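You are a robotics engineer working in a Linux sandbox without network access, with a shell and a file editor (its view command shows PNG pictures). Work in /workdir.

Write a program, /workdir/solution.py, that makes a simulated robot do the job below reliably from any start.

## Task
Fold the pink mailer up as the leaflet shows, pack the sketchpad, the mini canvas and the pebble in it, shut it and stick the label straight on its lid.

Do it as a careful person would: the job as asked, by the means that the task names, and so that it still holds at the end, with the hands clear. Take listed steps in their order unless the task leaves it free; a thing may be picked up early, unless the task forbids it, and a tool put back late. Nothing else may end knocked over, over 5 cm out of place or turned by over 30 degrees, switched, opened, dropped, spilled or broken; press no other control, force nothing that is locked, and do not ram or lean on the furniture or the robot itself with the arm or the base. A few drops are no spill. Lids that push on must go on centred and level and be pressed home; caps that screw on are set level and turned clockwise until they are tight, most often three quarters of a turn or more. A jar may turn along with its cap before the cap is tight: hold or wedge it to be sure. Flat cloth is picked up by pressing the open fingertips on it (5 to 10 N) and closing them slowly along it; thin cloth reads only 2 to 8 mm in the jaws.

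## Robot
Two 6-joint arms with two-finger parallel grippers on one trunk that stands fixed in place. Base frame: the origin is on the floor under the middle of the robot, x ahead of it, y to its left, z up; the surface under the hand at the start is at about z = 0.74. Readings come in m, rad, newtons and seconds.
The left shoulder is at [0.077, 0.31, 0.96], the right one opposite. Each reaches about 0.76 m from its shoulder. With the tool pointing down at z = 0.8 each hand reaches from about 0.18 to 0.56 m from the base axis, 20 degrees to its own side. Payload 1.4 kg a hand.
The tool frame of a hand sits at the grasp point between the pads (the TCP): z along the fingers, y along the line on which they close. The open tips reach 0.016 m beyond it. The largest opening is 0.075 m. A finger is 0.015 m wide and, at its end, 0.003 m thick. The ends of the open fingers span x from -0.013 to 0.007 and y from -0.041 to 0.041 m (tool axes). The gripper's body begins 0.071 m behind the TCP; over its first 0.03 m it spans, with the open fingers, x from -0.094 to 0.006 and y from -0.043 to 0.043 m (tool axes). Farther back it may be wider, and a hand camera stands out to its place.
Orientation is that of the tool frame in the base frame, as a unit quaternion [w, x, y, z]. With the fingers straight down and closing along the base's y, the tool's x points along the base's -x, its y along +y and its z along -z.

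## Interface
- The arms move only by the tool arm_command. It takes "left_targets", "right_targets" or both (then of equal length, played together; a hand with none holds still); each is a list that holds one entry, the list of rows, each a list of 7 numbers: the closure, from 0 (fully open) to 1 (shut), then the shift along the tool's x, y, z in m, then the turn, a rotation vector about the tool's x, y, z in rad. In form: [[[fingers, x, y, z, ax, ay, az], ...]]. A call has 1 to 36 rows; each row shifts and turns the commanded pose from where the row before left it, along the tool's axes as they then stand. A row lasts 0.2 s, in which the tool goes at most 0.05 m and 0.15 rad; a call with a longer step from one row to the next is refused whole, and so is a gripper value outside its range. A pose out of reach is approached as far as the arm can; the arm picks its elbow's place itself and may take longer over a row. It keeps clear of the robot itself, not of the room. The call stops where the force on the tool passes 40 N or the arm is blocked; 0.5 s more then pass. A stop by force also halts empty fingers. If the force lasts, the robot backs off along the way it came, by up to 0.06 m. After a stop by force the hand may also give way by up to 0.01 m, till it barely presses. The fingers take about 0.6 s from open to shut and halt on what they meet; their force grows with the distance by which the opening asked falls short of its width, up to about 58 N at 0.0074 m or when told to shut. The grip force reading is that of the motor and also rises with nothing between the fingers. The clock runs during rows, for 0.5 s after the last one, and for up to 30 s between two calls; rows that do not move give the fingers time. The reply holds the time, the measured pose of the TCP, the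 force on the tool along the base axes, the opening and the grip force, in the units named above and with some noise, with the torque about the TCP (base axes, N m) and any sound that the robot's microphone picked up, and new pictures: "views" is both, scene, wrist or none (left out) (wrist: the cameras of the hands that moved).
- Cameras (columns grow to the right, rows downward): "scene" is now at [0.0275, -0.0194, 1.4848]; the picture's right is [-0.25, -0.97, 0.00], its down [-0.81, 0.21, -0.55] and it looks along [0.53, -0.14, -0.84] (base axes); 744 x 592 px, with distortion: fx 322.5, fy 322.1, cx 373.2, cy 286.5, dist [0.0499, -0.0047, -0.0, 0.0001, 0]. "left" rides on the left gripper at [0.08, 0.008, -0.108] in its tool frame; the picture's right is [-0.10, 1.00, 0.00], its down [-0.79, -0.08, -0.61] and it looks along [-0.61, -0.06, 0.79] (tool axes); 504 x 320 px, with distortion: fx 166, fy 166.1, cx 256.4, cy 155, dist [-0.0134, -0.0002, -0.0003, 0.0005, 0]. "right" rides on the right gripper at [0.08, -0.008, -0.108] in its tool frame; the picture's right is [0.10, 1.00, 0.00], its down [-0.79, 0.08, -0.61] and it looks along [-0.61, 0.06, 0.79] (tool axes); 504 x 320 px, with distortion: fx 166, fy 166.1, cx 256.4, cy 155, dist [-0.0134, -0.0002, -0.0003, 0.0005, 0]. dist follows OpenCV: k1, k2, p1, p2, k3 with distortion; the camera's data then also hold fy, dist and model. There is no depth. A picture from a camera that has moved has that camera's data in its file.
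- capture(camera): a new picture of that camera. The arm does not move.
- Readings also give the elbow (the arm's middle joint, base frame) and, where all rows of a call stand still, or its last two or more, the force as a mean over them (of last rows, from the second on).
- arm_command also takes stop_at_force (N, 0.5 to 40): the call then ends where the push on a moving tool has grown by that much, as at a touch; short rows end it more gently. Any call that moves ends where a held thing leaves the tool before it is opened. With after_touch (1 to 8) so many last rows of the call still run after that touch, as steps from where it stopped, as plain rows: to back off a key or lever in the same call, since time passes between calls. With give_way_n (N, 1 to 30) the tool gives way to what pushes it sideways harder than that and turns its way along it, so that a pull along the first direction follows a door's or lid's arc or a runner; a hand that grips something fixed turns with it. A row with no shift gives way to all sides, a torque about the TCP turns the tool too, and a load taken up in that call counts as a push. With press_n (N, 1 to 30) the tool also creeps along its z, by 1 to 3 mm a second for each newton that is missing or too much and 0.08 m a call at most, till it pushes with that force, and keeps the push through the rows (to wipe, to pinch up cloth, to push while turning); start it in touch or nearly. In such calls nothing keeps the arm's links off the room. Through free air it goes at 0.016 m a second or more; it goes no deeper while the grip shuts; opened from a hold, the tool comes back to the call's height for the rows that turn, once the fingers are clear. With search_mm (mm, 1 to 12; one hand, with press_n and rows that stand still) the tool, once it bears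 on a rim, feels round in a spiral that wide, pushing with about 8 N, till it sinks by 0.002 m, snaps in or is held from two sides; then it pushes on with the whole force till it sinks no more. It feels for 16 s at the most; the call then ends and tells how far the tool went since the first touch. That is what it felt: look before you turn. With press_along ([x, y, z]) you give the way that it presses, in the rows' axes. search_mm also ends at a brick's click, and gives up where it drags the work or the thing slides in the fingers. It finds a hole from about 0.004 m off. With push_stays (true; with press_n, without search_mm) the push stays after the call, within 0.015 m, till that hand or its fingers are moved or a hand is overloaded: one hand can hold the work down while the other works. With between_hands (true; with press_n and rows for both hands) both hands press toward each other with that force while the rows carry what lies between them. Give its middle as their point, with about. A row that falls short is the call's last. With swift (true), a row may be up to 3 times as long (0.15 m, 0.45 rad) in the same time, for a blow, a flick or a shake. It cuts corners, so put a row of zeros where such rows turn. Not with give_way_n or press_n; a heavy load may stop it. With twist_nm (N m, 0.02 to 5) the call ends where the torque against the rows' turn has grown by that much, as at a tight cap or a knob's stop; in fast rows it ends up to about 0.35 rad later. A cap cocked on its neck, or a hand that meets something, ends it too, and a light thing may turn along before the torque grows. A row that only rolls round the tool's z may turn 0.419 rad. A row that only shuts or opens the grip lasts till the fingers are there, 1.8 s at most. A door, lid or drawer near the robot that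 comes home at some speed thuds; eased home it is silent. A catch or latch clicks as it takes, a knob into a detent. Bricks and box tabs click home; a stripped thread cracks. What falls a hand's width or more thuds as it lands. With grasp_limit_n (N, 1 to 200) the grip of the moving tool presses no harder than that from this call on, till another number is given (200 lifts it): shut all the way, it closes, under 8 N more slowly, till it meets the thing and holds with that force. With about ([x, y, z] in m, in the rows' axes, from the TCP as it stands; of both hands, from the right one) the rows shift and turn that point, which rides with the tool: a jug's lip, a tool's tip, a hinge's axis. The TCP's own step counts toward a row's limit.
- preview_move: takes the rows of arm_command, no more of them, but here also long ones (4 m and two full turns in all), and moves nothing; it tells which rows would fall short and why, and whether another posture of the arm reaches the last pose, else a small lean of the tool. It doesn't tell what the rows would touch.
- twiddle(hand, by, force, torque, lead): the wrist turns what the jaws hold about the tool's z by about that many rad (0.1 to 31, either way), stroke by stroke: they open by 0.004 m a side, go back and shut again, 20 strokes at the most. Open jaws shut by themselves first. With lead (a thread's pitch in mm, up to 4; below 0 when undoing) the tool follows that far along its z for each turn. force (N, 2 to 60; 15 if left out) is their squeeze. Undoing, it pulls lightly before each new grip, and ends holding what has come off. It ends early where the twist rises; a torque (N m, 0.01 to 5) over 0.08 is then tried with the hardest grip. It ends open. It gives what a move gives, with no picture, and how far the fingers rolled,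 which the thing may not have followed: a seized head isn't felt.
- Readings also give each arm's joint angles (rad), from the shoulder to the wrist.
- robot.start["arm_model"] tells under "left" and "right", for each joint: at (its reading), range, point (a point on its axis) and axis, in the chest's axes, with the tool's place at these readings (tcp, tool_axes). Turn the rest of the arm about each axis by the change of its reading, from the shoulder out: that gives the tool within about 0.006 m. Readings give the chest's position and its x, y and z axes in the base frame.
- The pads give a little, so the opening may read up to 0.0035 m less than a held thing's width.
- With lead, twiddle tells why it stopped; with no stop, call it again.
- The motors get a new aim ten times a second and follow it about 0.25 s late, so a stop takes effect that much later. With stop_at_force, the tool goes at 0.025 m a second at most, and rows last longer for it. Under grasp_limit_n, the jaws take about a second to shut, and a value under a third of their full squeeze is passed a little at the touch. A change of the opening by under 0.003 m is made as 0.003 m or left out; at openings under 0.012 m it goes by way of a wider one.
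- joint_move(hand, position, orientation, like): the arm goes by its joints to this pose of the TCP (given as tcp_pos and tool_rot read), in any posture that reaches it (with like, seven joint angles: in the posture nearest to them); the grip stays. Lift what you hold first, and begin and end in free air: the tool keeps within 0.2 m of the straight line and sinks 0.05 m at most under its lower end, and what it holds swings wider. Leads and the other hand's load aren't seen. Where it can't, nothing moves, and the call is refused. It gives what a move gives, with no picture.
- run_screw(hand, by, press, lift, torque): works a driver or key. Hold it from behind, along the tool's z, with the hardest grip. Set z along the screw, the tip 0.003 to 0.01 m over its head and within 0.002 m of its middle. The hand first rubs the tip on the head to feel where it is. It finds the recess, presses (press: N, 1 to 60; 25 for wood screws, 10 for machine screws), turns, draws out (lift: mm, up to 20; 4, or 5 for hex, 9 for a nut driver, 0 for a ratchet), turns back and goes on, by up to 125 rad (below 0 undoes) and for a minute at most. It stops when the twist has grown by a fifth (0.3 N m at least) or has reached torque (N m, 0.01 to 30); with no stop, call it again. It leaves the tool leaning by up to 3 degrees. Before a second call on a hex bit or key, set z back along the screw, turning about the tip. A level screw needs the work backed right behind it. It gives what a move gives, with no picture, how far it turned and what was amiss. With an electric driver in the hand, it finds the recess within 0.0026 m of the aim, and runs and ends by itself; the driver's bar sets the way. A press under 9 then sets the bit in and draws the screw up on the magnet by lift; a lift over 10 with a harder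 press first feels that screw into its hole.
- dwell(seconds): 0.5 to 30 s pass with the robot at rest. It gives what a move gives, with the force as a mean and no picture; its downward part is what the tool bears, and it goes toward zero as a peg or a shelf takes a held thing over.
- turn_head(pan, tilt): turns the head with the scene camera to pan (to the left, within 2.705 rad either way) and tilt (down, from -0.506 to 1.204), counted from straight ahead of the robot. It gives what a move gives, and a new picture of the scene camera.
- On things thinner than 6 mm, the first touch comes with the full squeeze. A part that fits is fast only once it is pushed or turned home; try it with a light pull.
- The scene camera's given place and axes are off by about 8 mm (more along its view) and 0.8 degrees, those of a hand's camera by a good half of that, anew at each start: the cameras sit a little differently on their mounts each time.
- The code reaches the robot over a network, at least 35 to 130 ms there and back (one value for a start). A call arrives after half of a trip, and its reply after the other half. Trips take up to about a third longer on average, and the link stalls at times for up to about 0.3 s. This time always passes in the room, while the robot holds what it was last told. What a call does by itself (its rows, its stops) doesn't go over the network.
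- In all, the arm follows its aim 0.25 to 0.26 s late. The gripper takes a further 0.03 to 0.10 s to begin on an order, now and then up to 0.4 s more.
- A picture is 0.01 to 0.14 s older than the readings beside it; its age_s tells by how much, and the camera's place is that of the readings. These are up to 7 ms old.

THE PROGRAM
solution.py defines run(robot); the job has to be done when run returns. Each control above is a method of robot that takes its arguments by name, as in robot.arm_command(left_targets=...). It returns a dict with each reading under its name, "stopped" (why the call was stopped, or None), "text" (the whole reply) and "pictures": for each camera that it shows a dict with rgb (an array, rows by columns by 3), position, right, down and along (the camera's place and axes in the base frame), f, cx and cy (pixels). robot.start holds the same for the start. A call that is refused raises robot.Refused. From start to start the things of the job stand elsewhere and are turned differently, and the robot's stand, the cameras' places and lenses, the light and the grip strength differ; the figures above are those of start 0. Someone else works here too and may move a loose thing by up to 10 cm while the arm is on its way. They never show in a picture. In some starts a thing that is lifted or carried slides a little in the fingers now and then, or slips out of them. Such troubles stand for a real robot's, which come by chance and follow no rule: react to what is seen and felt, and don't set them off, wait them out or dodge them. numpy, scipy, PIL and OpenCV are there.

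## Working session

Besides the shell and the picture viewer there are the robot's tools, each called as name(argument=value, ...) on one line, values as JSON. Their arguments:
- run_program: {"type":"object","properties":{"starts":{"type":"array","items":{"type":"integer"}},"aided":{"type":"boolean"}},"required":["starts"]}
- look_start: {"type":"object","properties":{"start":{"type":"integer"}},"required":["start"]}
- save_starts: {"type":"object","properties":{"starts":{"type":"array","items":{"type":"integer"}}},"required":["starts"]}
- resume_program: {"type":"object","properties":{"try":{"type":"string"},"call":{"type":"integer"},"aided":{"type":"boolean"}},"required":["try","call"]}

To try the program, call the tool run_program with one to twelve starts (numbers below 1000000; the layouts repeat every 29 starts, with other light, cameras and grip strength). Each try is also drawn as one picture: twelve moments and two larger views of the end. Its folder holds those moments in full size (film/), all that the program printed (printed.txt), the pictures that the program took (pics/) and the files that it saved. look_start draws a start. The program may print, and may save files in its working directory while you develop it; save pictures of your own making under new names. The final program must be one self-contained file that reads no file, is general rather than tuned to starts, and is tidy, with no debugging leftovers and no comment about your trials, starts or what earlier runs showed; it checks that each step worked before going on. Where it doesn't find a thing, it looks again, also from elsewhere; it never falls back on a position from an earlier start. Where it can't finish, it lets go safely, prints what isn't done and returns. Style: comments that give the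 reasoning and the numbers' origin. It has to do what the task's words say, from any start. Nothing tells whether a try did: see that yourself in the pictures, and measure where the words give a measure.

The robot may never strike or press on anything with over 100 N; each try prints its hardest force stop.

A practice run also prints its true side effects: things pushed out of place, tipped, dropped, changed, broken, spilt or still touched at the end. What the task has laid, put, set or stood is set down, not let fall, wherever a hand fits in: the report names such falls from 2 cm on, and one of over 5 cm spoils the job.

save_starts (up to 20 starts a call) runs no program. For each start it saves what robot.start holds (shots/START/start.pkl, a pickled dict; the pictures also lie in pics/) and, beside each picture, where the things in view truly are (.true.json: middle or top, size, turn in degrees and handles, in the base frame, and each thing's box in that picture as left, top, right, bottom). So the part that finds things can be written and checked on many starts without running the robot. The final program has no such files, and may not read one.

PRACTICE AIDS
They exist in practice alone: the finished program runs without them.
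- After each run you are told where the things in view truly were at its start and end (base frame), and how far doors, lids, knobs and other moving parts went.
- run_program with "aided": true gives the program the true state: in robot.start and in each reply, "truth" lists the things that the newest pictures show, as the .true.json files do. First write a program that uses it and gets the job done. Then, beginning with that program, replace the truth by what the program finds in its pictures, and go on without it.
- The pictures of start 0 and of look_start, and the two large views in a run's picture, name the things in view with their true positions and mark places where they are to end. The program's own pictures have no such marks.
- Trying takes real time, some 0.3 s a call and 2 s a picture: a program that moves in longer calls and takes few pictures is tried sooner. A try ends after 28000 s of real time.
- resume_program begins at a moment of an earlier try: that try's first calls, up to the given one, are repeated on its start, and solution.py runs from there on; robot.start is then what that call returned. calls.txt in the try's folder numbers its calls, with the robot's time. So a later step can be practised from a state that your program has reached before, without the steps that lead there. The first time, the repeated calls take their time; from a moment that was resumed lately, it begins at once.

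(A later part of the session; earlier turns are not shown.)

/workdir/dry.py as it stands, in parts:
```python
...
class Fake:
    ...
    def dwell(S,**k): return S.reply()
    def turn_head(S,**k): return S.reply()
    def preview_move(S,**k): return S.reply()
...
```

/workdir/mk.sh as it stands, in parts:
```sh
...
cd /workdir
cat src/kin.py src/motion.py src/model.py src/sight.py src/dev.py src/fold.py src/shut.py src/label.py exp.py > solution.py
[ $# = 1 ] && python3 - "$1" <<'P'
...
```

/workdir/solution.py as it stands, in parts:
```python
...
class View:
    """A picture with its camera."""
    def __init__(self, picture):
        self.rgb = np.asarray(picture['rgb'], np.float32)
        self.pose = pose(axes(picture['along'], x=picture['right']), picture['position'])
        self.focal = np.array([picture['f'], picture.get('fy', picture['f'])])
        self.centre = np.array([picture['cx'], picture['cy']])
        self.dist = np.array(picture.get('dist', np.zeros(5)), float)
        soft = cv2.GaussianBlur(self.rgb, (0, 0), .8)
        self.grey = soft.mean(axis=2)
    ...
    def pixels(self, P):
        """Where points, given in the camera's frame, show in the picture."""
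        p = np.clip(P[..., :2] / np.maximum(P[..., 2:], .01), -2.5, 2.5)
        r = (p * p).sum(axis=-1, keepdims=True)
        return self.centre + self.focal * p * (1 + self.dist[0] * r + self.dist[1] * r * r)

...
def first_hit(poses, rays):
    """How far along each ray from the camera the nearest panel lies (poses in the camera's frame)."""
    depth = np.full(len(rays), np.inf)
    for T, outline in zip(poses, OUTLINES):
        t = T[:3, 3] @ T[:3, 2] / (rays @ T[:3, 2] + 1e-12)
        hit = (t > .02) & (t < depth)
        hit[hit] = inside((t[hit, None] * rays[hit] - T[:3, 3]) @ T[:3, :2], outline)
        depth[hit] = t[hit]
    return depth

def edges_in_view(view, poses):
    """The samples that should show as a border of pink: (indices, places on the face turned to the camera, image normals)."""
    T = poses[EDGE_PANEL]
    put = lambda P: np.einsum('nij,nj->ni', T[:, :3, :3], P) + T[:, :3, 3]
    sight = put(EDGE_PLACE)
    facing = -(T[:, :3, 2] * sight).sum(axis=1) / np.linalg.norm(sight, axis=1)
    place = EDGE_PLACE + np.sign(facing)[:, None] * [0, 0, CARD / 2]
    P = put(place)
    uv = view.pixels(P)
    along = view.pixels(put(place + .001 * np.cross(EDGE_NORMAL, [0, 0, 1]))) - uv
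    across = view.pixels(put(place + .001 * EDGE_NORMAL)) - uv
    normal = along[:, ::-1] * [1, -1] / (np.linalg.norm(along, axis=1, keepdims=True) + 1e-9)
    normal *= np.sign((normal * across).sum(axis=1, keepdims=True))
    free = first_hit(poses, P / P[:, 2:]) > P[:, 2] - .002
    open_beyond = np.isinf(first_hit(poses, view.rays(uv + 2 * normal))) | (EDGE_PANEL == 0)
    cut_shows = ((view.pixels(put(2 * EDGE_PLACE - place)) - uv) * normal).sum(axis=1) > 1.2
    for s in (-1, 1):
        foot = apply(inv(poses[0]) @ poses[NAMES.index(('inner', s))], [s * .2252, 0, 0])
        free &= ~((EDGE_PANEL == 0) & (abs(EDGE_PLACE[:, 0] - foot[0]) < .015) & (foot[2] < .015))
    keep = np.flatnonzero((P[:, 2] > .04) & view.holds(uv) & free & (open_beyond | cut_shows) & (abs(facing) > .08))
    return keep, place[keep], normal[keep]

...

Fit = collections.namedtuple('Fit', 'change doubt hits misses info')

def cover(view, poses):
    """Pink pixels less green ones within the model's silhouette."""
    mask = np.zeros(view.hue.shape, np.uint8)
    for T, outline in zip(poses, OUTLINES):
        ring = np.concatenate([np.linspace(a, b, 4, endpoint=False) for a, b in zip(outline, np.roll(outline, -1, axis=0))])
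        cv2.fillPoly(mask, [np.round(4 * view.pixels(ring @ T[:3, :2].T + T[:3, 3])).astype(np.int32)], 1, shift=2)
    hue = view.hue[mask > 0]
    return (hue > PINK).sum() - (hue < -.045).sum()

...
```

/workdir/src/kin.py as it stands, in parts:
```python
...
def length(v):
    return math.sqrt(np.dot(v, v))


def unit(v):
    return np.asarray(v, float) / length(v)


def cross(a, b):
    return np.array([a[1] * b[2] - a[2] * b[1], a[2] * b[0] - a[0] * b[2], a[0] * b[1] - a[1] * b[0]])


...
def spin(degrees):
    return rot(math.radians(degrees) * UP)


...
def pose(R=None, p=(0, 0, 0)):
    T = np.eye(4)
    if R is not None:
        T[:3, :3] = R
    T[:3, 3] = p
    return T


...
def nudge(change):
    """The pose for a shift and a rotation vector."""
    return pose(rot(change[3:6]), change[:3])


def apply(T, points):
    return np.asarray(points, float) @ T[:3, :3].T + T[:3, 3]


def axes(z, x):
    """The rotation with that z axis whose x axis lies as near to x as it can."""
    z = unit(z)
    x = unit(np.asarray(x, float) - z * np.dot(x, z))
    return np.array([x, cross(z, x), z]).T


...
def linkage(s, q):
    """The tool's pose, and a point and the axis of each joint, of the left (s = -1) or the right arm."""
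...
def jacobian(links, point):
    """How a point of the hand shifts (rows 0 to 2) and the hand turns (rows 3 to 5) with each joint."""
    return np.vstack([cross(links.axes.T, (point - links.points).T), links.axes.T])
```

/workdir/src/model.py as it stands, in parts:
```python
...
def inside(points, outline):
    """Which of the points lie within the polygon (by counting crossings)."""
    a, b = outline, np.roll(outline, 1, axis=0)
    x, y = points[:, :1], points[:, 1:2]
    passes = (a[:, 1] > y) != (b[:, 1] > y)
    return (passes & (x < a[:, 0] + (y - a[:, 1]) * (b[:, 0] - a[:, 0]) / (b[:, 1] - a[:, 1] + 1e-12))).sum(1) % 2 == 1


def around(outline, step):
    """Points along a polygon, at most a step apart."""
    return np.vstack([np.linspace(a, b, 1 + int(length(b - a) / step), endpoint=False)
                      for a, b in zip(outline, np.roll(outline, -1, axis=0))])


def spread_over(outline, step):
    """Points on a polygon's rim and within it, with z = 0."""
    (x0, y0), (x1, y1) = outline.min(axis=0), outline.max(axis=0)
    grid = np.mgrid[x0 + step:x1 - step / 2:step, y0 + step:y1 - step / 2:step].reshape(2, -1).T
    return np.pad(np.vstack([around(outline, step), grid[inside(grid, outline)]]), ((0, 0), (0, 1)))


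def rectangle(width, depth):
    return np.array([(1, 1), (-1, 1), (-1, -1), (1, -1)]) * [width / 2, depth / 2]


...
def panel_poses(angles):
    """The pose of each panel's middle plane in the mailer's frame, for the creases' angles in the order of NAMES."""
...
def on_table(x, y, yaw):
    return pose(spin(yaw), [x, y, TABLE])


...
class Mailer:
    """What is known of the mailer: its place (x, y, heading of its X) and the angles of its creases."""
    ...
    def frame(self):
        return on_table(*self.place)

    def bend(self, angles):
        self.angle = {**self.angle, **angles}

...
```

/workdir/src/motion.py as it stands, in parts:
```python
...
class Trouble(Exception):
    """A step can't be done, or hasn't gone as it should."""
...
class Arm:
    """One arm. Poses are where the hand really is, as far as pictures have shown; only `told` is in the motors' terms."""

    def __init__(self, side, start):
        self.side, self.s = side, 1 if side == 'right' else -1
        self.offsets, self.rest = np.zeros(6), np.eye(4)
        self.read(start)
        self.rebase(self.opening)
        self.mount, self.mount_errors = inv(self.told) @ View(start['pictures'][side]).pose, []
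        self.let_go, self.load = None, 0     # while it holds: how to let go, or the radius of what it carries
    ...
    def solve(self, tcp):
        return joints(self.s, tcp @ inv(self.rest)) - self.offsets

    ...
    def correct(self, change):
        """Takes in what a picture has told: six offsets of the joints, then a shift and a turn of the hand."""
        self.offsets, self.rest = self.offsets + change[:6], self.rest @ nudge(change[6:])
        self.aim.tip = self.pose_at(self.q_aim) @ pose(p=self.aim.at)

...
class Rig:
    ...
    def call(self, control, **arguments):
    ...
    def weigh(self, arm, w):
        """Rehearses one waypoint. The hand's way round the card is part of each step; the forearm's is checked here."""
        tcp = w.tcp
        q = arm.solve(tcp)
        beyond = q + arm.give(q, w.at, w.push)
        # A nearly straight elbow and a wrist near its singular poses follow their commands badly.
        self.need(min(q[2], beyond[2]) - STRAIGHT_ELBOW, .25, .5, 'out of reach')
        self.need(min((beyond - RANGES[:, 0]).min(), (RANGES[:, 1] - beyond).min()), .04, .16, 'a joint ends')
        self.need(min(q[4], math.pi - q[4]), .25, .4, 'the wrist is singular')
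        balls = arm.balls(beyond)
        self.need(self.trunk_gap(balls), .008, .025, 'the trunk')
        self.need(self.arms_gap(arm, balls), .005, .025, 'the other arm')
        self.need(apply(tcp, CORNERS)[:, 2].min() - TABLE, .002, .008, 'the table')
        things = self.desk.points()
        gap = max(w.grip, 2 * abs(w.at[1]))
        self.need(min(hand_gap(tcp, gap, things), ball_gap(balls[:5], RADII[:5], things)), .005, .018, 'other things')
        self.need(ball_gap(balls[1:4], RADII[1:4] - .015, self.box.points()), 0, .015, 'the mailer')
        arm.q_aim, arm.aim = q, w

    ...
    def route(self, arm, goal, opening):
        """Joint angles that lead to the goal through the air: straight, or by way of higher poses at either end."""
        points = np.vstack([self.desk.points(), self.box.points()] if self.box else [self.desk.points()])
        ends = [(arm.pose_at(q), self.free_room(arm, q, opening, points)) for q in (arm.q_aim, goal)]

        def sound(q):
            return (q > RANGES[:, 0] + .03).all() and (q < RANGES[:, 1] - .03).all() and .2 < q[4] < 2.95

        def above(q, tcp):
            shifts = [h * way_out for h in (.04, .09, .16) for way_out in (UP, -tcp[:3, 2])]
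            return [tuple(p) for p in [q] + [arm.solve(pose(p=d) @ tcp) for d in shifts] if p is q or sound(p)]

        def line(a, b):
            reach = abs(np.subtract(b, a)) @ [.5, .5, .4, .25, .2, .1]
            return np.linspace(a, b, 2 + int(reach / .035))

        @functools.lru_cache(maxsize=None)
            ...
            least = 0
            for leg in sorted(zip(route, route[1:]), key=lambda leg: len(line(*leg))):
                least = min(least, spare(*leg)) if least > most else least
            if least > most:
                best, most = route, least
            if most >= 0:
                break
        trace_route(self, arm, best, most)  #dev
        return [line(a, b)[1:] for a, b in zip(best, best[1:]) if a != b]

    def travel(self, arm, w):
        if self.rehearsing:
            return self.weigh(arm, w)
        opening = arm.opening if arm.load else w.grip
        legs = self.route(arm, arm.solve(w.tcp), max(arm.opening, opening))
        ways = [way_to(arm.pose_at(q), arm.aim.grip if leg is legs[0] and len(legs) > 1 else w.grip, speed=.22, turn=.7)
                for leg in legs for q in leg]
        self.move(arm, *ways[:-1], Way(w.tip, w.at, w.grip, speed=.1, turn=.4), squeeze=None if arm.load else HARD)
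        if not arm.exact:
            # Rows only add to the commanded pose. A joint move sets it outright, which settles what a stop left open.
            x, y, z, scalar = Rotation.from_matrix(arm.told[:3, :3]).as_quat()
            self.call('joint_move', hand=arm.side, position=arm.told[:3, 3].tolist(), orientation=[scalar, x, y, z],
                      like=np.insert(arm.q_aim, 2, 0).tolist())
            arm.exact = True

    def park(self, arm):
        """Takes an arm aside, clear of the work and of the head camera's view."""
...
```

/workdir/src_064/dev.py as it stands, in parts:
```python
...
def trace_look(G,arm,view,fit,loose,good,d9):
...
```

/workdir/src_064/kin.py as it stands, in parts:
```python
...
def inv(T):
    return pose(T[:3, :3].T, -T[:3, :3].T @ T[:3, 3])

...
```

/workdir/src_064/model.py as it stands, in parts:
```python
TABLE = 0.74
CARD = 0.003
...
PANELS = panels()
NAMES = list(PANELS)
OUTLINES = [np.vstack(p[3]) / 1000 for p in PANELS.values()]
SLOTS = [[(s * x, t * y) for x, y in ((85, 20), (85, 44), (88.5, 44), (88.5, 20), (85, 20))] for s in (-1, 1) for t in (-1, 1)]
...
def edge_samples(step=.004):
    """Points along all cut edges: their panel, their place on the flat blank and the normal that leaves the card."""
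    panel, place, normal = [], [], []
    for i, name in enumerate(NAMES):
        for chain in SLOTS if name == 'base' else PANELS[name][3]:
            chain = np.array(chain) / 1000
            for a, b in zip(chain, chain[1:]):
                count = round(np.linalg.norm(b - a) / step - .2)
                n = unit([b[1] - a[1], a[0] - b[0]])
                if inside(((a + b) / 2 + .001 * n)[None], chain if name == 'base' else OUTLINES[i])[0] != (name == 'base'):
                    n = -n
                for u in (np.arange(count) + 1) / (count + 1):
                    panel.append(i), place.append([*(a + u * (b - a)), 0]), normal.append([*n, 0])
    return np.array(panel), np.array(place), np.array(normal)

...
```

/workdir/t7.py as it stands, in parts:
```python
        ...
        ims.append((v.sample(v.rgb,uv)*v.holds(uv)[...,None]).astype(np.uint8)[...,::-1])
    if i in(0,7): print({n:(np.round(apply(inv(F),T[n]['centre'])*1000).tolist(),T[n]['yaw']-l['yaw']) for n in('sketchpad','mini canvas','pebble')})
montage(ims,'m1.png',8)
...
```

```bash
cd /workdir
python3 - <<'P'
s=open('src/motion.py').read()
s=s.replace("""        return [line(a, b)[1:] for a, b in zip(best, best[1:]) if a != b]
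""","""        return [line(a, b, .06)[1:] for a, b in zip(best, best[1:]) if a != b]
""").replace("""        def line(a, b):
            reach = abs(np.subtract(b, a)) @ [.5, .5, .4, .25, .2, .1]
            return np.linspace(a, b, 2 + int(reach / .035))
""","""        def line(a, b, step=.035):
            # Each joint counts with its lever to the farthest part of the hand.
            return np.linspace(a, b, 2 + int(abs(np.subtract(b, a)) @ [.5, .5, .4, .25, .2, .1] / step))
""").replace("things = self.desk.points()","things = self.desk.points").replace("np.vstack([self.desk.points(), self.box.points()] if self.box else [self.desk.points()])","np.vstack([self.desk.points, self.box.points()]) if self.box else self.desk.points")
open('src/motion.py','w').write(s)
P
cat > src/sight.py <<'E'


# ---------------------------------------------------------------------------------------------------------- pictures

PINK, GREEN = .07, -.045         # limits of View.hue, which is about 0.12 on the card and -0.2 on the table


class View:
    """A picture with its camera."""

    def __init__(self, picture):
        self.pose = pose(axes(picture['along'], picture['right']), picture['position'])
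        self.focal = np.array([picture['f'], picture.get('fy', picture['f'])])
        self.centre = np.array([picture['cx'], picture['cy']])
        self.distortion = picture.get('dist', (0, 0))
        self.rgb = cv2.GaussianBlur(np.asarray(picture['rgb'], np.float32), (0, 0), .8)
        self.grey = self.rgb.mean(axis=2)
        self.magenta = self.rgb[..., 0] + self.rgb[..., 2] - 2 * self.rgb[..., 1]
        self.hue = self.magenta / (3 * self.grey + 20)

    def stretch(self, p):
        r = (p * p).sum(axis=-1, keepdims=True)
        return 1 + self.distortion[0] * r + self.distortion[1] * r * r

    def pixels(self, points):
        """Where points, given in the camera's frame, show in the picture."""
        p = np.clip(points[..., :2] / np.maximum(points[..., 2:], .01), -2.5, 2.5)
        return self.centre + self.focal * p * self.stretch(p)

    def rays(self, uv):
        p = seen = (np.asarray(uv, float) - self.centre) / self.focal
        for _ in range(5):
            p = seen / self.stretch(p)
        return np.concatenate([p, np.ones_like(p[..., :1])], axis=-1)

    @staticmethod
    def sample(image, uv):
        uv = uv.astype(np.float32)
        return cv2.remap(image, uv[..., 0], uv[..., 1], cv2.INTER_LINEAR, borderMode=cv2.BORDER_REPLICATE)

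    def holds(self, uv):
        return ((uv > 3) & (uv < np.array(self.grey.shape[::-1]) - 4)).all(axis=-1)

    def chart(self, frame, half, cell):
        """A square grid about the origin of the frame's XY plane, and where its points show in the picture."""
        grid = square_grid(half, cell)
        return grid, self.pixels(apply(inv(self.pose) @ frame, np.pad(grid, ((0, 0), (0, 0), (0, 1)))))


def square_grid(half, cell):
    line = cell * np.arange(-round(half / cell), round(half / cell) + 1)
    return np.dstack(np.meshgrid(line, line))


# ------------------------------------------------------------------------------------ laying the model on a picture

def edge_samples(step=.004):
    """Points along all cut edges: their panel, their place on the flat blank and the normal that leaves the card."""
    panel, place, normal = [], [], []
    for i, name in enumerate(NAMES):
        slot = name == 'base'
        for chain in SLOTS if slot else PANELS[name][3]:
            chain = np.array(chain) / 1000
            for a, b in zip(chain, chain[1:]):
                n = unit([b[1] - a[1], a[0] - b[0]])
                if inside(((a + b) / 2 + .001 * n)[None], chain if slot else OUTLINES[i])[0] != slot:
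                    n = -n
                for p in np.linspace(a, b, round(length(b - a) / step - .2) + 2)[1:-1]:
                    panel.append(i)
                    place.append([*p, 0])
                    normal.append([*n, 0])
    return np.array(panel), np.array(place), np.array(normal)


EDGE_PANEL, EDGE_PLACE, EDGE_NORMAL = edge_samples()

Fit = collections.namedtuple('Fit', 'change doubt hits misses')


def each(poses, points):
    return np.einsum('nij,nj->ni', poses[:, :3, :3], points) + poses[:, :3, 3]


def first_hit(poses, rays):
    """How far along each ray from the camera the nearest panel lies (poses in the camera's frame)."""
    depth = np.full(len(rays), np.inf)
    for T, outline in zip(poses, OUTLINES):
        t = T[:3, 3] @ T[:3, 2] / (rays @ T[:3, 2] + 1e-12)
        P = (t[:, None] * rays - T[:3, 3]) @ T[:3, :2]
        hit = (t > .02) & (t < depth) & (P >= outline.min(axis=0)).all(axis=1) & (P <= outline.max(axis=0)).all(axis=1)
        hit[hit] = inside(P[hit], outline)
        depth[hit] = t[hit]
    return depth


def edges_in_view(view, poses):
    """The samples that should show as a border of pink: their indices, places on the near face and normals in the picture.

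    Pink ends where the table lies behind an edge, at a slot, and where the card's brown cut side shows.
    """
    T = poses[EDGE_PANEL]
    sight = each(T, EDGE_PLACE)
    facing = -(T[:, :3, 2] * sight).sum(axis=1) / np.linalg.norm(sight, axis=1)
    place = EDGE_PLACE + np.sign(facing)[:, None] * [0, 0, CARD / 2]
    P = each(T, place)
    uv = view.pixels(P)
    along = view.pixels(each(T, place + .001 * np.cross(EDGE_NORMAL, UP))) - uv
    across = view.pixels(each(T, place + .001 * EDGE_NORMAL)) - uv
    normal = along[:, ::-1] * [1, -1] / (np.linalg.norm(along, axis=1, keepdims=True) + 1e-9)
    normal *= np.sign((normal * across).sum(axis=1, keepdims=True))
    free = first_hit(poses, P / P[:, 2:]) > P[:, 2] - .002
    open_beyond = np.isinf(first_hit(poses, view.rays(uv + 2 * normal))) | (EDGE_PANEL == 0)
    cut_shows = ((view.pixels(each(T, 2 * EDGE_PLACE - place)) - uv) * normal).sum(axis=1) > 1.2
    for s in (-1, 1):
        # An inner wall that is home fills the slots beside it.
        foot = apply(inv(poses[0]) @ poses[NAMES.index(('inner', s))], [s * .2252, 0, 0])
        free &= ~((EDGE_PANEL == 0) & (abs(EDGE_PLACE[:, 0] - foot[0]) < .015) & (foot[2] < .015))
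    keep = np.flatnonzero((P[:, 2] > .04) & view.holds(uv) & free & (open_beyond | cut_shows) & (abs(facing) > .08))
    return keep, place[keep], normal[keep]


def borders(view, uv, normal, reach):
    """How far along each normal (px) the nearest place lies where pink ends; nan if there is none within reach."""
    offsets = np.arange(-reach - 2, reach + 2.5, .5)
    line = uv[:, None] + offsets[:, None] * normal[:, None]
    magenta, hue = view.sample(view.magenta, line), view.sample(view.hue, line)
    fall = magenta[:, 2:-6] - magenta[:, 6:-2]
    before, after = hue[:, :-8], np.minimum(hue[:, 6:-2], hue[:, 8:])
    peak = np.zeros_like(fall, bool)
    peak[:, 1:-1] = (fall[:, 1:-1] >= fall[:, :-2]) & (fall[:, 1:-1] > fall[:, 2:])
    good = peak & (before > PINK) & (after < .62 * before) & (fall > 8) & view.holds(line[:, 4:-4])
    best = np.where(good, abs(offsets[4:-4]), np.inf).argmin(axis=1).clip(1, fall.shape[1] - 2)
    rows = np.arange(len(uv))
    a, b, c = (fall[rows, best + k] for k in (-1, 0, 1))
    return np.where(good[rows, best], offsets[4 + best] + .25 * (a - c) / np.minimum(a - 2 * b + c, -1e-6), np.nan)


def align(view, poses_for, sigma):
    """Finds the changes, of spread sigma, that lay the model's edges on the picture's, from coarse to fine.

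    poses_for(changes) gives the panels' poses in the camera's frame.
    """
    x, count = np.zeros(len(sigma)), len(sigma)
    for reach in (28, 28, 20, 14, 9, 6, 4, 3):
        keep, place, normal = edges_in_view(view, poses_for(x))
        if len(keep) < 20:
            return Fit(x, np.diag(sigma ** 2), 0, 0)

        def image(x):
            return view.pixels(each(poses_for(x)[EDGE_PANEL[keep]], place))

        uv = image(x)
        gap = borders(view, uv, normal, reach)
        seen = np.isfinite(gap)
        J = np.column_stack([100 * ((image(x + .01 * d) - uv) * normal).sum(axis=1) for d in np.diag(sigma)])[seen]
        step, scale = np.zeros(count), reach / 2
        for _ in range(6):
            weight = 1 / (1 + ((gap[seen] - J @ step) / scale) ** 2) ** 2 / (4 * scale ** 2 + 1)
            H = J.T @ (weight[:, None] * J) + np.eye(count)
            step = np.linalg.solve(H, J.T @ (weight * gap[seen]) - x / sigma)
            scale = max(.8 * scale, .7)
        x = x + step * sigma
    hits = np.zeros(len(keep), bool)
    hits[seen] = abs(gap[seen] - J @ step) < 1.3
    # Where neither pink nor the green table lies on the card's side of an edge, an arm hides it.
    misses = ~hits & (abs(view.sample(view.hue, (image(x) - 1.5 * normal)[None])[0]) > -GREEN)
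    INFO[hits.sum(), misses.sum()] = image(x), hits, misses  #dev
    return Fit(x, np.linalg.inv(H) * np.outer(sigma, sigma), hits.sum(), misses.sum())


def cover(view, poses):
    """Pink pixels less green ones within the model's silhouette."""
    mask = np.zeros(view.hue.shape, np.uint8)
    for T, outline in zip(poses, OUTLINES):
        ring = view.pixels(around(outline, .02) @ T[:3, :2].T + T[:3, 3])
        cv2.fillPoly(mask, [np.round(4 * ring).astype(np.int32)], 1, shift=2)
    hue = view.hue[mask > 0]
    return (hue > PINK).sum() - (hue < GREEN).sum()


# A finger's last 20 mm as its camera sees it: x, distance from the pad's plane, z (mm), and the samples on each stretch.
FINGER = np.array([(-20, .7, -1), (-4, .3, 14.5), (6.5, .25, 16), (6.5, 3.1, 16), (6.5, 6.8, -4)]) / 1000
FINGER_SAMPLES = (8, 5, 3, 10)


def mount_error(view, tool, opening):
    """The shift of a camera on its hand that lays the fingers' outline on its picture; None if that doesn't show well."""
    place, along = [], []
    for side in (-1, 1):
        points = FINGER * [1, side, 1] + [0, side * opening / 2, 0]
        for a, b, count in zip(points, points[1:], FINGER_SAMPLES):
            place += [a + u * (b - a) for u in (np.arange(count) + .5) / count]
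            along += [side * unit(b - a)] * count
    place, along, to_camera = np.array(place), np.array(along), inv(view.pose) @ tool

    def image(shift):
        return view.pixels(apply(to_camera, place - shift))

    normal = (image(-.001 * along) - image(0))[:, ::-1] * [1, -1]
    normal /= np.linalg.norm(normal, axis=1, keepdims=True)
    # A coarse search over shifts of the picture comes first, since the mount may be off by more than a fingertip's width.
    light, shifts = np.log(view.grey + 10), square_grid(10, .5).reshape(-1, 2)
    uv = image(0) + shifts[:, None]
    coarse = shifts[np.minimum(view.sample(light, uv + normal) - view.sample(light, uv - normal), .3).sum(axis=1).argmax()]
    shift, offsets = np.zeros(3), np.arange(-2.5, 2.6, .1)
    for _ in range(4):
        line = (image(shift) + coarse)[:, None] + offsets[:, None] * normal[:, None]
        slope = view.sample(view.grey, line + .7 * normal[:, None]) - view.sample(view.grey, line - .7 * normal[:, None])
        gap = offsets[slope.argmax(axis=1)]
        weight = (slope.max(axis=1) > 6) / (1 + gap ** 2) ** 2
        J = np.column_stack([1e4 * ((image(shift + 1e-4 * d) - image(shift)) * normal).sum(axis=1) for d in np.eye(3)])
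        shift = shift + np.linalg.solve(J.T @ (weight[:, None] * J) + 4e3 * np.eye(3), J.T @ (weight * (gap + normal @ coarse)))
        coarse = np.zeros(2)
    return shift if (weight > .5).mean() > .9 else None


def take_picture(G, arm, towards=None):
    """A view from a hand, or (arm None) from the head turned towards a place, with the camera where it really is.

    Also returns the pose of what carries the camera, and the camera's mount on that.
    """
    if arm is None:
        x, y = towards[:2]
        tilt = min(1.15, math.atan2(1.48 - TABLE, math.hypot(x, y)))
        view = View(G.call('turn_head', pan=math.atan2(y, x), tilt=tilt)['pictures']['scene'])
        carrier, mount = view.pose @ G.head_error, np.eye(4)
    else:
        view = View(G.call('capture', camera=arm.side)['pictures'][arm.side])
        read = view.pose @ inv(arm.mount)
        if arm.opening > .03 and len(arm.mount_errors) < 5 and not arm.load:
            error = mount_error(view, read, arm.opening)
            arm.mount_errors += [] if error is None else [error]
        carrier = read @ inv(linkage(arm.s, arm.q).tool) @ arm.tcp
        mount = pose(p=np.median(arm.mount_errors or [np.zeros(3)], axis=0)) @ arm.mount
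    view.pose = carrier @ mount
    return view, carrier, mount


def fit_mailer(box, view, carrier, mount, root, loose, guesses):
    """Fits the carrier's error and the mailer's place (together root times the first nine changes), and the angles.

    loose gives the spread of the angles that are in doubt. Of the guesses for them, the one that fits best wins.
    """
    sigma = np.r_[np.ones(9), [loose.get(name, 1.5) for name in NAMES[1:]]]
    results = []
    for guess in guesses:
        angles = np.array([guess.get(name, box.angle[name]) for name in NAMES], float)
        folded = functools.lru_cache(maxsize=4)(lambda change: panel_poses(angles + (0, *change)))

        def poses_for(x):
            change = root @ x[:9]
            return inv(carrier @ nudge(change) @ mount) @ on_table(*box.place + change[6:]) @ folded(tuple(x[9:]))

        fit = align(view, poses_for, sigma)
        score = fit.hits - fit.misses + cover(view, poses_for(fit.change)) / 15
        results.append((score, fit, angles + (0, *fit.change[9:])))
    return max(results, key=lambda result: result[0])[1:]


# What the pictures keep up to date, by its spread at the start: for each arm the joints' offsets and what these leave
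# unexplained at the hand, the head camera's error, and the mailer's place. The hand's part wanders between pictures.
DOUBT = np.array(([.02] * 3 + [.04] * 3 + [.003] * 3 + [.012] * 3) * 2 + [.008] * 3 + [.015] * 3 + [.02, .02, 5])
WANDER = np.array([.001] * 3 + [.004] * 3)


def sight(G, arm, slide=.004, loose=None, guesses=({},), picture=None):
    """One step of a Kalman filter: a picture of the mailer corrects the robot's errors, the place and the angles.

    slide is how far the mailer may have moved since the last one. Returns whether the model could be laid on it.
    """
    if G.rehearsing:
        return True
    if FAKE: return True  #dev
    view, carrier, mount = picture or take_picture(G, arm, G.box.place)
    J, noise = np.zeros((9, len(DOUBT))), np.zeros(len(DOUBT))
    J[6:, 30:], noise[30:] = np.eye(3), (slide, slide, 400 * slide)
    if arm:
        k = 12 * G.arms.index(arm)
        J[:6, k:k + 6] = np.kron(np.eye(2), carrier[:3, :3].T) @ jacobian(linkage(arm.s, arm.q + arm.offsets), carrier[:3, 3])
        J[:6, k + 6:k + 12], noise[k + 6:k + 12] = np.eye(6), WANDER
    else:
        J[:6, 24:30] = np.eye(6)
    G.doubt = G.doubt + np.diag(noise ** 2)
    best = None
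    for widen in (0, 4):
        doubt = G.doubt + np.diag((widen * noise) ** 2)
        root = np.linalg.cholesky(J @ doubt @ J.T)
        fit, angles = fit_mailer(G.box, view, carrier, mount, root, loose or {}, guesses)
        if best is None or fit.hits - fit.misses > best[0].hits - best[0].misses + 10:
            best = fit, angles, doubt, root
        if fit.hits > 3 * fit.misses:
            break
    fit, angles, doubt, root = best
    good = fit.hits > max(50, 1.5 * fit.misses)
    if good:
        gain = doubt @ J.T @ np.linalg.inv(root.T)
        change = gain @ fit.change[:9]
        G.doubt = doubt - gain @ (np.eye(9) - fit.doubt[:9, :9]) @ gain.T
        G.left.correct(change[:12])
        G.right.correct(change[12:24])
        G.head_error = G.head_error @ nudge(change[24:30])
        G.box.place = G.box.place + change[30:]
        G.box.bend(dict(zip(NAMES, angles)))
    trace_look(G, arm, view, fit, loose or {}, good, root @ fit.change[:9])  #dev
    return good


def look(G, arm, slide=.004, loose=None, guesses=({},)):
    if not sight(G, arm, slide, loose, guesses):
        raise Trouble('the mailer is not as it was thought to be')
E
cat > src/desk.py <<'E'


# ---------------------------------------------------------------------------------------------- the table's top

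BOARD = .006                     # the grey board under the feeder and the three things
LIGHT, BLUE = 0, 1               # log green and log (blue / red): their differences don't depend on the light

# Each thing's size, and the contrasts that tell it: (measure, zone, zone with less of it, by about how much). The rim is
# the band inside its outline, the ring the band outside, and the heart its middle, where each of them bears a picture.
Kind = collections.namedtuple('Kind', 'width depth height round contrasts')
KINDS = {'sketchpad': Kind(.052, .073, .016, False, [(BLUE, 'rim', 'ring', .7), (BLUE, 'rim', 'heart', .7)]),
         'mini canvas': Kind(.05, .05, .016, False, [(LIGHT, 'rim', 'ring', .45), (BLUE, 'rim', 'heart', .3)]),
         'pebble': Kind(.052, .052, .012, True, [(LIGHT, 'ring', 'rim', .4), (BLUE, 'ring', 'heart', .45)]),
         'label': Kind(.06, .085, 0, False, [(LIGHT, 'rim', 'ring', .8), (LIGHT, 'heart', 'ring', .8)])}
GOODS = ('sketchpad', 'mini canvas', 'pebble')
LABEL_HEIGHT = .081              # on its feeder


def block(width, depth, low, high, centre=(0, 0), step=.012):
    """Points on an upright block's top and sides."""
    outline = rectangle(width, depth) + centre
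    sides = [np.c_[around(outline, step), np.full(len(around(outline, step)), z)] for z in np.arange(low, high, 2 * step)]
    return np.vstack([spread_over(outline, step) + high * UP, *sides])


# In the label's frame, whose Y points into the feeder: the feeder's body and the lip over which the label stands out.
FEEDER = np.vstack([block(.12, .11, -.075, -.002, (0, .045)), block(.1, .009, -.004, -.002, (0, -.014))])


class Desk:
    """The table's outline, and what stands on it besides the mailer, as clouds of points to keep clear of."""

    def __init__(self):
        self.outline, self.board, self.things, self.clouds, self.points = None, None, {}, {}, np.zeros((0, 3))

    def heed(self, but=()):
        self.points = np.vstack([np.zeros((0, 3))] + [cloud for name, cloud in self.clouds.items() if name not in but])

    def put(self, name, cloud):
        self.clouds = {**self.clouds, name: np.reshape(cloud, (-1, 3))}
        self.heed()

    def note(self, name, top):
        """Takes in the pose of a thing's top."""
        kind = KINDS[name]
        self.things = {**self.things, name: top}
        if name == 'label':
            self.put('feeder', apply(top, FEEDER))
        self.put(name, apply(top, block(kind.width, kind.depth, -kind.height, 0, step=.008)))

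    def margin(self, point):
        """How far a point lies within the table's outline."""
        return cv2.pointPolygonTest(self.outline, (float(point[0]), float(point[1])), True)

    def level(self, point):
        on_board = self.board is None or (abs(apply(inv(self.board), point)[:2]) < (.08, .18)).all()
        return TABLE + BOARD * on_board


def zones(kind, turn, cell, band):
    """Kernels that take the mean over each zone of a thing that is turned by so many degrees."""
    grid = square_grid(math.hypot(kind.width, kind.depth) / 2 + 2 * band, cell)
    radius, (x, y) = np.linalg.norm(grid, axis=2), np.moveaxis(abs(grid @ spin(turn)[:2, :2]), 2, 0)
    depth = kind.width / 2 - radius if kind.round else np.minimum(kind.width / 2 - x, kind.depth / 2 - y)
    masks = {'rim': band / 2 - abs(depth - band / 2), 'ring': band / 2 - abs(depth + band / 2), 'heart': .013 - radius}
    masks = {zone: np.clip(mask / cell + .5, 0, 1).astype(np.float32) for zone, mask in masks.items()}
    return {zone: mask / mask.sum() for zone, mask in masks.items()}


def match(view, frame, kind, reach, turns, cell, band):
    """The pose in the frame's XY plane, within reach of its origin, where a thing's contrasts are strongest.

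    Also returns the weakest of them there, as a share of its usual size.
    """
    grid, uv = view.chart(frame, reach + .07, cell)
    logs = np.log(view.sample(view.rgb, uv) + 10)
    measures = {LIGHT: logs[..., 1], BLUE: logs[..., 2] - logs[..., 0]}
    allowed = (np.linalg.norm(grid, axis=2) <= reach) & view.holds(uv)
    best = -np.inf, frame, 0
    for turn in [0] if kind.round else turns:
        kernel = zones(kind, turn, cell, band)
        shares = np.array([cv2.filter2D(measures[m], -1, kernel[more] - kernel[less]) / usual
                           for m, more, less, usual in kind.contrasts])
        score = np.where(allowed, shares.min(axis=0) + shares[0], -np.inf) if reach > .01 else np.where(allowed, shares[0], -np.inf)
        at = np.unravel_index(score.argmax(), score.shape)
        if score[at] > best[0]:
            best = score[at], frame @ pose(spin(turn), [*grid[at], 0]), shares.min(axis=0)[at]
    return best[1:]


def find(view, name, frame, reach, turn=90):
    """The pose of a thing's top in the frame's XY plane, within that reach and turn of the frame; None if it isn't there."""
    kind = KINDS[name]
    top, share = match(view, frame, kind, reach, np.arange(-turn, turn + 1, 7.5), .003, .007)
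    top, _ = match(view, top, kind, .005, np.arange(-7, 7.1, 1), .0007, .003)
    trace_find(view, name, top, share)  #dev
    return top if share > .45 else None


def table_chart(view, cell=.005):
    """The grid over all of the table that is within the arms' reach, and where its points show in the picture."""
    middle = np.array([.5, -.1])
    grid, uv = view.chart(pose(p=[*middle, TABLE]), .8, cell)
    return grid + middle, uv


def shadow(view, box, frame, cell):
    """The mailer's silhouette as the camera sees it against the table: polygons of points, in cells from its origin."""
    eye = view.pose[:3, 3]
    for T, outline in zip(frame @ panel_poses(box.angle.values()), OUTLINES):
        P = outline @ T[:3, :2].T + T[:3, 3]
        yield ((eye + (P - eye) * ((TABLE - eye[2]) / (P[:, 2:] - eye[2])) - frame[:3, 3])[:, :2] / cell)


def locate(G, view, turn):
    """Searches the whole table for the mailer, turned by up to so many degrees from its last heading."""
    grid, uv = table_chart(view)
    hue, (x, y, yaw) = view.sample(view.hue, uv), G.box.place
    evidence = (np.where(hue > PINK, 1, np.where(hue < GREEN, -1, -.3)) * view.holds(uv)).astype(np.float32)
    results = []
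    for heading in yaw + np.arange(-turn, turn + 1, 4):
        kernel = np.zeros((129, 129), np.float32)
        for polygon in shadow(view, G.box, on_table(x, y, heading), .005):
            cv2.fillPoly(kernel, [np.round(16 * (polygon + 64)).astype(np.int32)], 1, shift=4)
        # The card has to fill its silhouette, and also end there.
        score = cv2.filter2D(evidence, -1, 2 * kernel - cv2.dilate(kernel, np.ones((7, 7))), borderType=cv2.BORDER_CONSTANT)
        at = np.unravel_index(score.argmax(), score.shape)
        results.append((score[at], *grid[at], heading))
    G.box.place = np.array(max(results)[1:])
    G.doubt[30:, 30:] += np.diag([.015, .015, 4]) ** 2


def chart_table(G, view):
    """Takes the table's outline from its green, and all else within that outline for something to keep clear of."""
    grid, uv = table_chart(view)
    rgb, hue = view.sample(view.rgb, uv), view.sample(view.hue, uv)
    logs = np.log(rgb + 10)
    tint = logs[..., (0, 2)] - logs[..., 1:2]
    greenish = (hue < 2 * GREEN) & view.holds(uv)
    green = greenish & (np.linalg.norm(tint - np.median(tint[greenish], axis=0), axis=2) < .17)

    def opened(mask, size):
        return cv2.morphologyEx(mask.astype(np.uint8), cv2.MORPH_OPEN, np.ones((size, size), np.uint8)) > 0

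    def grown(mask, size):
        return cv2.dilate(mask.astype(np.uint8), np.ones((size, size), np.uint8)) > 0

    hull = cv2.convexHull(np.argwhere(opened(green, 5))[:, ::-1].astype(np.int32))[:, 0]
    G.desk.outline = grid[hull[:, 1], hull[:, 0]].astype(np.float32)
    table, card = np.zeros((2, *green.shape), np.uint8)
    cv2.fillConvexPoly(table, hull, 1)
    for polygon in shadow(view, G.box, G.box.frame, .005):
        cv2.fillPoly(card, [np.round(polygon + (G.box.place[:2] - grid[0, 0]) / .005).astype(np.int32)], 1)
    taken = opened(~green & ~grown(card, 7) & ~grown(table == 0, 7), 3)
    # The leaflet is the one large, pale thing, and it stands tall. Cloth and the like lie no higher than 5 cm.
    pale = rgb[..., 0] > 1.45 * np.median(rgb[green][:, 0])
    leaflet = taken & grown(opened(grown(pale & taken, 5), 21), 5) & (grid[..., 0] > G.desk.outline[:, 0].min() + .35)
    board = taken & ~leaflet & (np.linalg.norm(grid - G.desk.board[:2, 3], axis=2) < .32)
    sparse = np.zeros_like(green)
    sparse[::3, ::3] = True
    for name, mask, heights in [('leaflet', leaflet, np.arange(0, .3, .04)), ('board', board, [BOARD]),
                                ('clutter', taken & ~leaflet & ~board, [0, .05])]:
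        rim = mask & grown(~mask, 7) & sparse & (grid[..., 0] < .8)
        G.desk.put(name, [(*p, TABLE + z) for p in grid[rim] for z in heights])
    trace_chart(G, rgb, grid)  #dev


def find_on_table(G, view, name):
    """Searches the whole table for a thing; the label is told from its mirror image by the goods, which lie before it."""
    height = LABEL_HEIGHT if name == 'label' else BOARD + KINDS[name].height
    near, reach = (G.desk.board[:2, 3], .36) if G.desk.board is not None else ((.48, .08), .45)
    top = find(view, name, pose(p=[*near, TABLE + height]), reach)
    if top is not None and name == 'label':
        if apply(inv(top), np.median([G.desk.things[n][:3, 3] for n in GOODS], axis=0))[1] > 0:
            top = top @ pose(spin(180))
    if top is not None:
        G.desk.note(name, top)
    return top is not None


def survey(G):
    """Finds everything with the head camera, the arms aside; what doesn't show is looked for with the head turned otherwise."""
    for arm in G.arms:
        G.park(arm)
    if FAKE: return fake_survey(G)  #dev
    for towards in ((.5, -.08), (.45, .15), (.45, -.3), (.3, 0)):
        picture = take_picture(G, None, towards)
        G.box = Mailer((*towards, -90))
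        locate(G, picture[0], 180)
        if sight(G, None, picture=picture):
            view = picture[0]
            view.pose = view.pose @ G.head_error
            if all(find_on_table(G, view, name) for name in KINDS):
                G.desk.board = G.desk.things['label'] @ pose(p=[0, -.069, 0])
                return chart_table(G, view)
    raise Trouble('the mailer, the label and the three things are not all to be seen')
E
```

```text
(no output)
```

```bash
cd /workdir; ls -d runs/02[5-7]*; for r in runs/027*; do grep -v '^ \.' $r/log.txt | cut -c1-120 | head -24; done; sed -n 2,22p runs/027_start7/log.txt | cut -c1-120; grep -h "BAD" runs/04[3-9]*/log.txt runs/05*/log.txt runs/06*/log.txt | cut -c1-100 | head
```

```text
runs/025_start0
runs/026_start0
runs/026_start5
runs/026_start7
runs/027_start0
runs/027_start13
runs/027_start7
straddle right 0
stroke RFE=28 m=[410 -207 742]/-80.0/0
EAR False RFE=81 m=[413 -200 742]/-80.0/0
straddle right 0
stroke RBE=25 RFE=81 m=[414 -203 742]/-80.0/0
EAR True RBE=74 RFE=80 RLW=1 m=[414 -193 741]/-81.0/0
straddle right 0
INNER RBE=74 RFE=80 RIW=18 RLW=1 m=[413 -190 742]/-81.0/0
straddle right -5
stroke LBE=26 LLW=1 m=[413 -191 742]/-81.0/0
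EAR False LBE=82 LLW=1 RBE=73 m=[410 -189 742]/-83.0/0
straddle right 0
stroke LBE=82 LFE=28 LLW=1 RFE=80 m=[411 -192 742]/-82.0/0
EAR True LBE=81 LFE=78 RBE=72 RFE=79 m=[411 -199 741]/-84.0/0
straddle right 0
INNER LBE=82 LFE=77 LLW=1 m=[413 -210 742]/-83.0/0
real 457.9135868549347 204.9
straddle right 0
stroke RFE=5 m=[395 -255 742]/-73.0/0
EAR False RFE=72 m=[391 -250 742]/-70.0/0
straddle right 0
stroke RBE=1 RFE=72 m=[389 -248 742]/-68.0/0
EAR False RBE=69 RFE=72 m=[390 -251 742]/-67.0/0
straddle right 0
INNER RBE=62 RFE=71 RIW=4 RWT=-1 m=[390 -248 742]/-65.0/0
straddle right -5
stroke LBE=27 LLW=1 m=[383 -243 742]/-67.0/0
EAR False LBE=81 RBE=62 m=[390 -255 742]/-63.0/0
straddle right 5
stroke LBE=81 LFE=30 LLW=1 LOW=1 RFE=71 m=[390 -253 742]/-63.0/0
EAR True LBE=81 LFE=75 LLW=2 LOW=1 LWT=1 RFE=71 m=[393 -253 742]/-60.0/0
straddle right 0
INNER L=2 LBE=80 LFE=74 LIW=16 LLW=3 m=[404 -252 742]/-59.0/0
real 534.8062932491302 235.3
straddle right 0
stroke RFE=27 m=[429 -147 742]/-77.0/0
EAR False RFE=80 m=[426 -133 742]/-75.0/0
straddle right -10
stroke RBE=26 RFE=80 m=[427 -137 742]/-75.0/0
EAR False RBE=80 RFE=80 m=[425 -140 742]/-73.0/0
straddle right 0
INNER RBE=80 RFE=80 RIW=18 m=[425 -139 742]/-73.0/0
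straddle right -10
stroke LBE=27 RBE=80 m=[425 -139 742]/-73.0/0
EAR False LBE=80 RBE=79 m=[425 -138 742]/-72.0/0
straddle right 0
stroke LBE=79 LFE=27 RFE=79 m=[427 -139 742]/-71.0/0
EAR False LBE=79 LFE=78 RBE=78 RFE=78 m=[426 -139 742]/-70.0/0
straddle right 0
INNER LBE=80 LFE=78 LIW=20 RFE=78 m=[428 -142 742]/-70.0/0
real 498.9037389755249 238.5
 .1 r [128 -85 80] e [0 3 2] [1 -0 -0] F [0 0 0] g75.0/0  
 .2 r [116 -91 1] e [-0 -3 1] [-1 -0 0] F [-3 -0 19] g74.7/0  
 .3 r [107 -90 -0] e [5 -2 -2] [-0 -2 0] F [1 1 19] g55.1/4  
 .4 r [90 -90 0] e [6 -3 -3] [-0 -2 0] F [1 0 20] g52.6/9  
 .5 r [89 -86 5] e [4 1 -0] [-0 -1 0] F [4 -1 15] g50.0/11  
 .6 r [80 -86 12] e [0 2 1] [0 0 -0] F [-1 -0 0] g74.7/0  
stroke RFE=27 m=[429 -147 742]/-77.0/0
 .8 r [81 -88 0] e [2 -0 -3] [-0 -0 -0] F [1 1 19] g59.1/9  
 .9 r [78 -84 -5] e [-6 4 -11] [2 2 -1] F [1 1 15] g30.8/0  
 .10 r [81 -87 12] e [0 1 1] [0 0 0] F [-0 -0 -1] g75.0/0  
 .11 r [96 -89 2] e [15 -1 -1] [0 -3 0] F [5 1 18] g43.5/0  
 .12 r [71 -86 -10] e [-12 2 -15] [2 4 -1] F [-2 -1 13] g2.7/13  
 .13 r [80 -86 12] e [-0 2 1] [0 0 -0] F [1 -1 2] g74.5/0  
 .14 r [95 -88 2] e [15 0 -1] [0 -3 0] F [3 0 16] g43.1/0  
 .15 r [71 -86 -9] e [-11 3 -15] [2 3 -1] F [-1 -0 12] g2.7/13  
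 .16 r [78 -87 12] e [-1 2 1] [-0 0 -0] F [-0 -1 1] g74.5/0  
 .17 r [95 -88 2] e [16 0 -1] [0 -3 0] F [3 0 17] g46.7/0  
 .18 r [69 -86 -10] e [-11 3 -16] [2 3 -1] F [-1 -1 13] g2.3/56  
 .19 r [76 -86 12] e [-0 2 1] [-0 0 -0] F [-0 -1 0] g75.0/0  
 .20 r [85 -87 2] e [-13 3 -3] [0 6 -2] F [6 -3 22] g2.7/56  
 .21 r [86 -90 78] e [-2 2 0] [-0 1 -0] F [1 1 -0] g49.8/0  
look3 l BAD 81/123 dm[-5 -2 2] E[2 2 3][1 2 -2] lid=-0(0)
look72 l BAD 24/13 dm[1 -3 0] E[4 2 5][-0 2 -1] lid=5(1) tuck=-1 Rw=68(56)
look89 l BAD 5/90 dm[98 21 32] d[0 -0 0][0 0 -0][3 -2 0] q[-17 2 4 24 -4 -1] lid=42(0) tuck=56(58) L
look51 l BAD 9/78 dm[22 7 1] d[-0 0 -0][0 -0 0][-1 -1 0] q[-17 2 1 27 -4 -0] lid=2(2) tuck=51(-6) Lw
look70 l BAD 0/92 dm[73 -16 -9] d[0 0 0][0 0 0][0 0 0] q[-17 2 1 27 -4 -0] lid=45(26) tuck=51(-4) Lw
look51 l BAD 57/73 dm[2 4 12] d[-0 -0 -1][1 -0 -0][-0 -2 2] q[-17 2 1 26 -4 -1] lid=-1(2) tuck=53(42
look70 l BAD 1/68 dm[126 326 -123] d[0 0 -0][-0 -0 -0][-0 0 0] q[-17 2 1 26 -4 -1] lid=45(20) tuck=5
```

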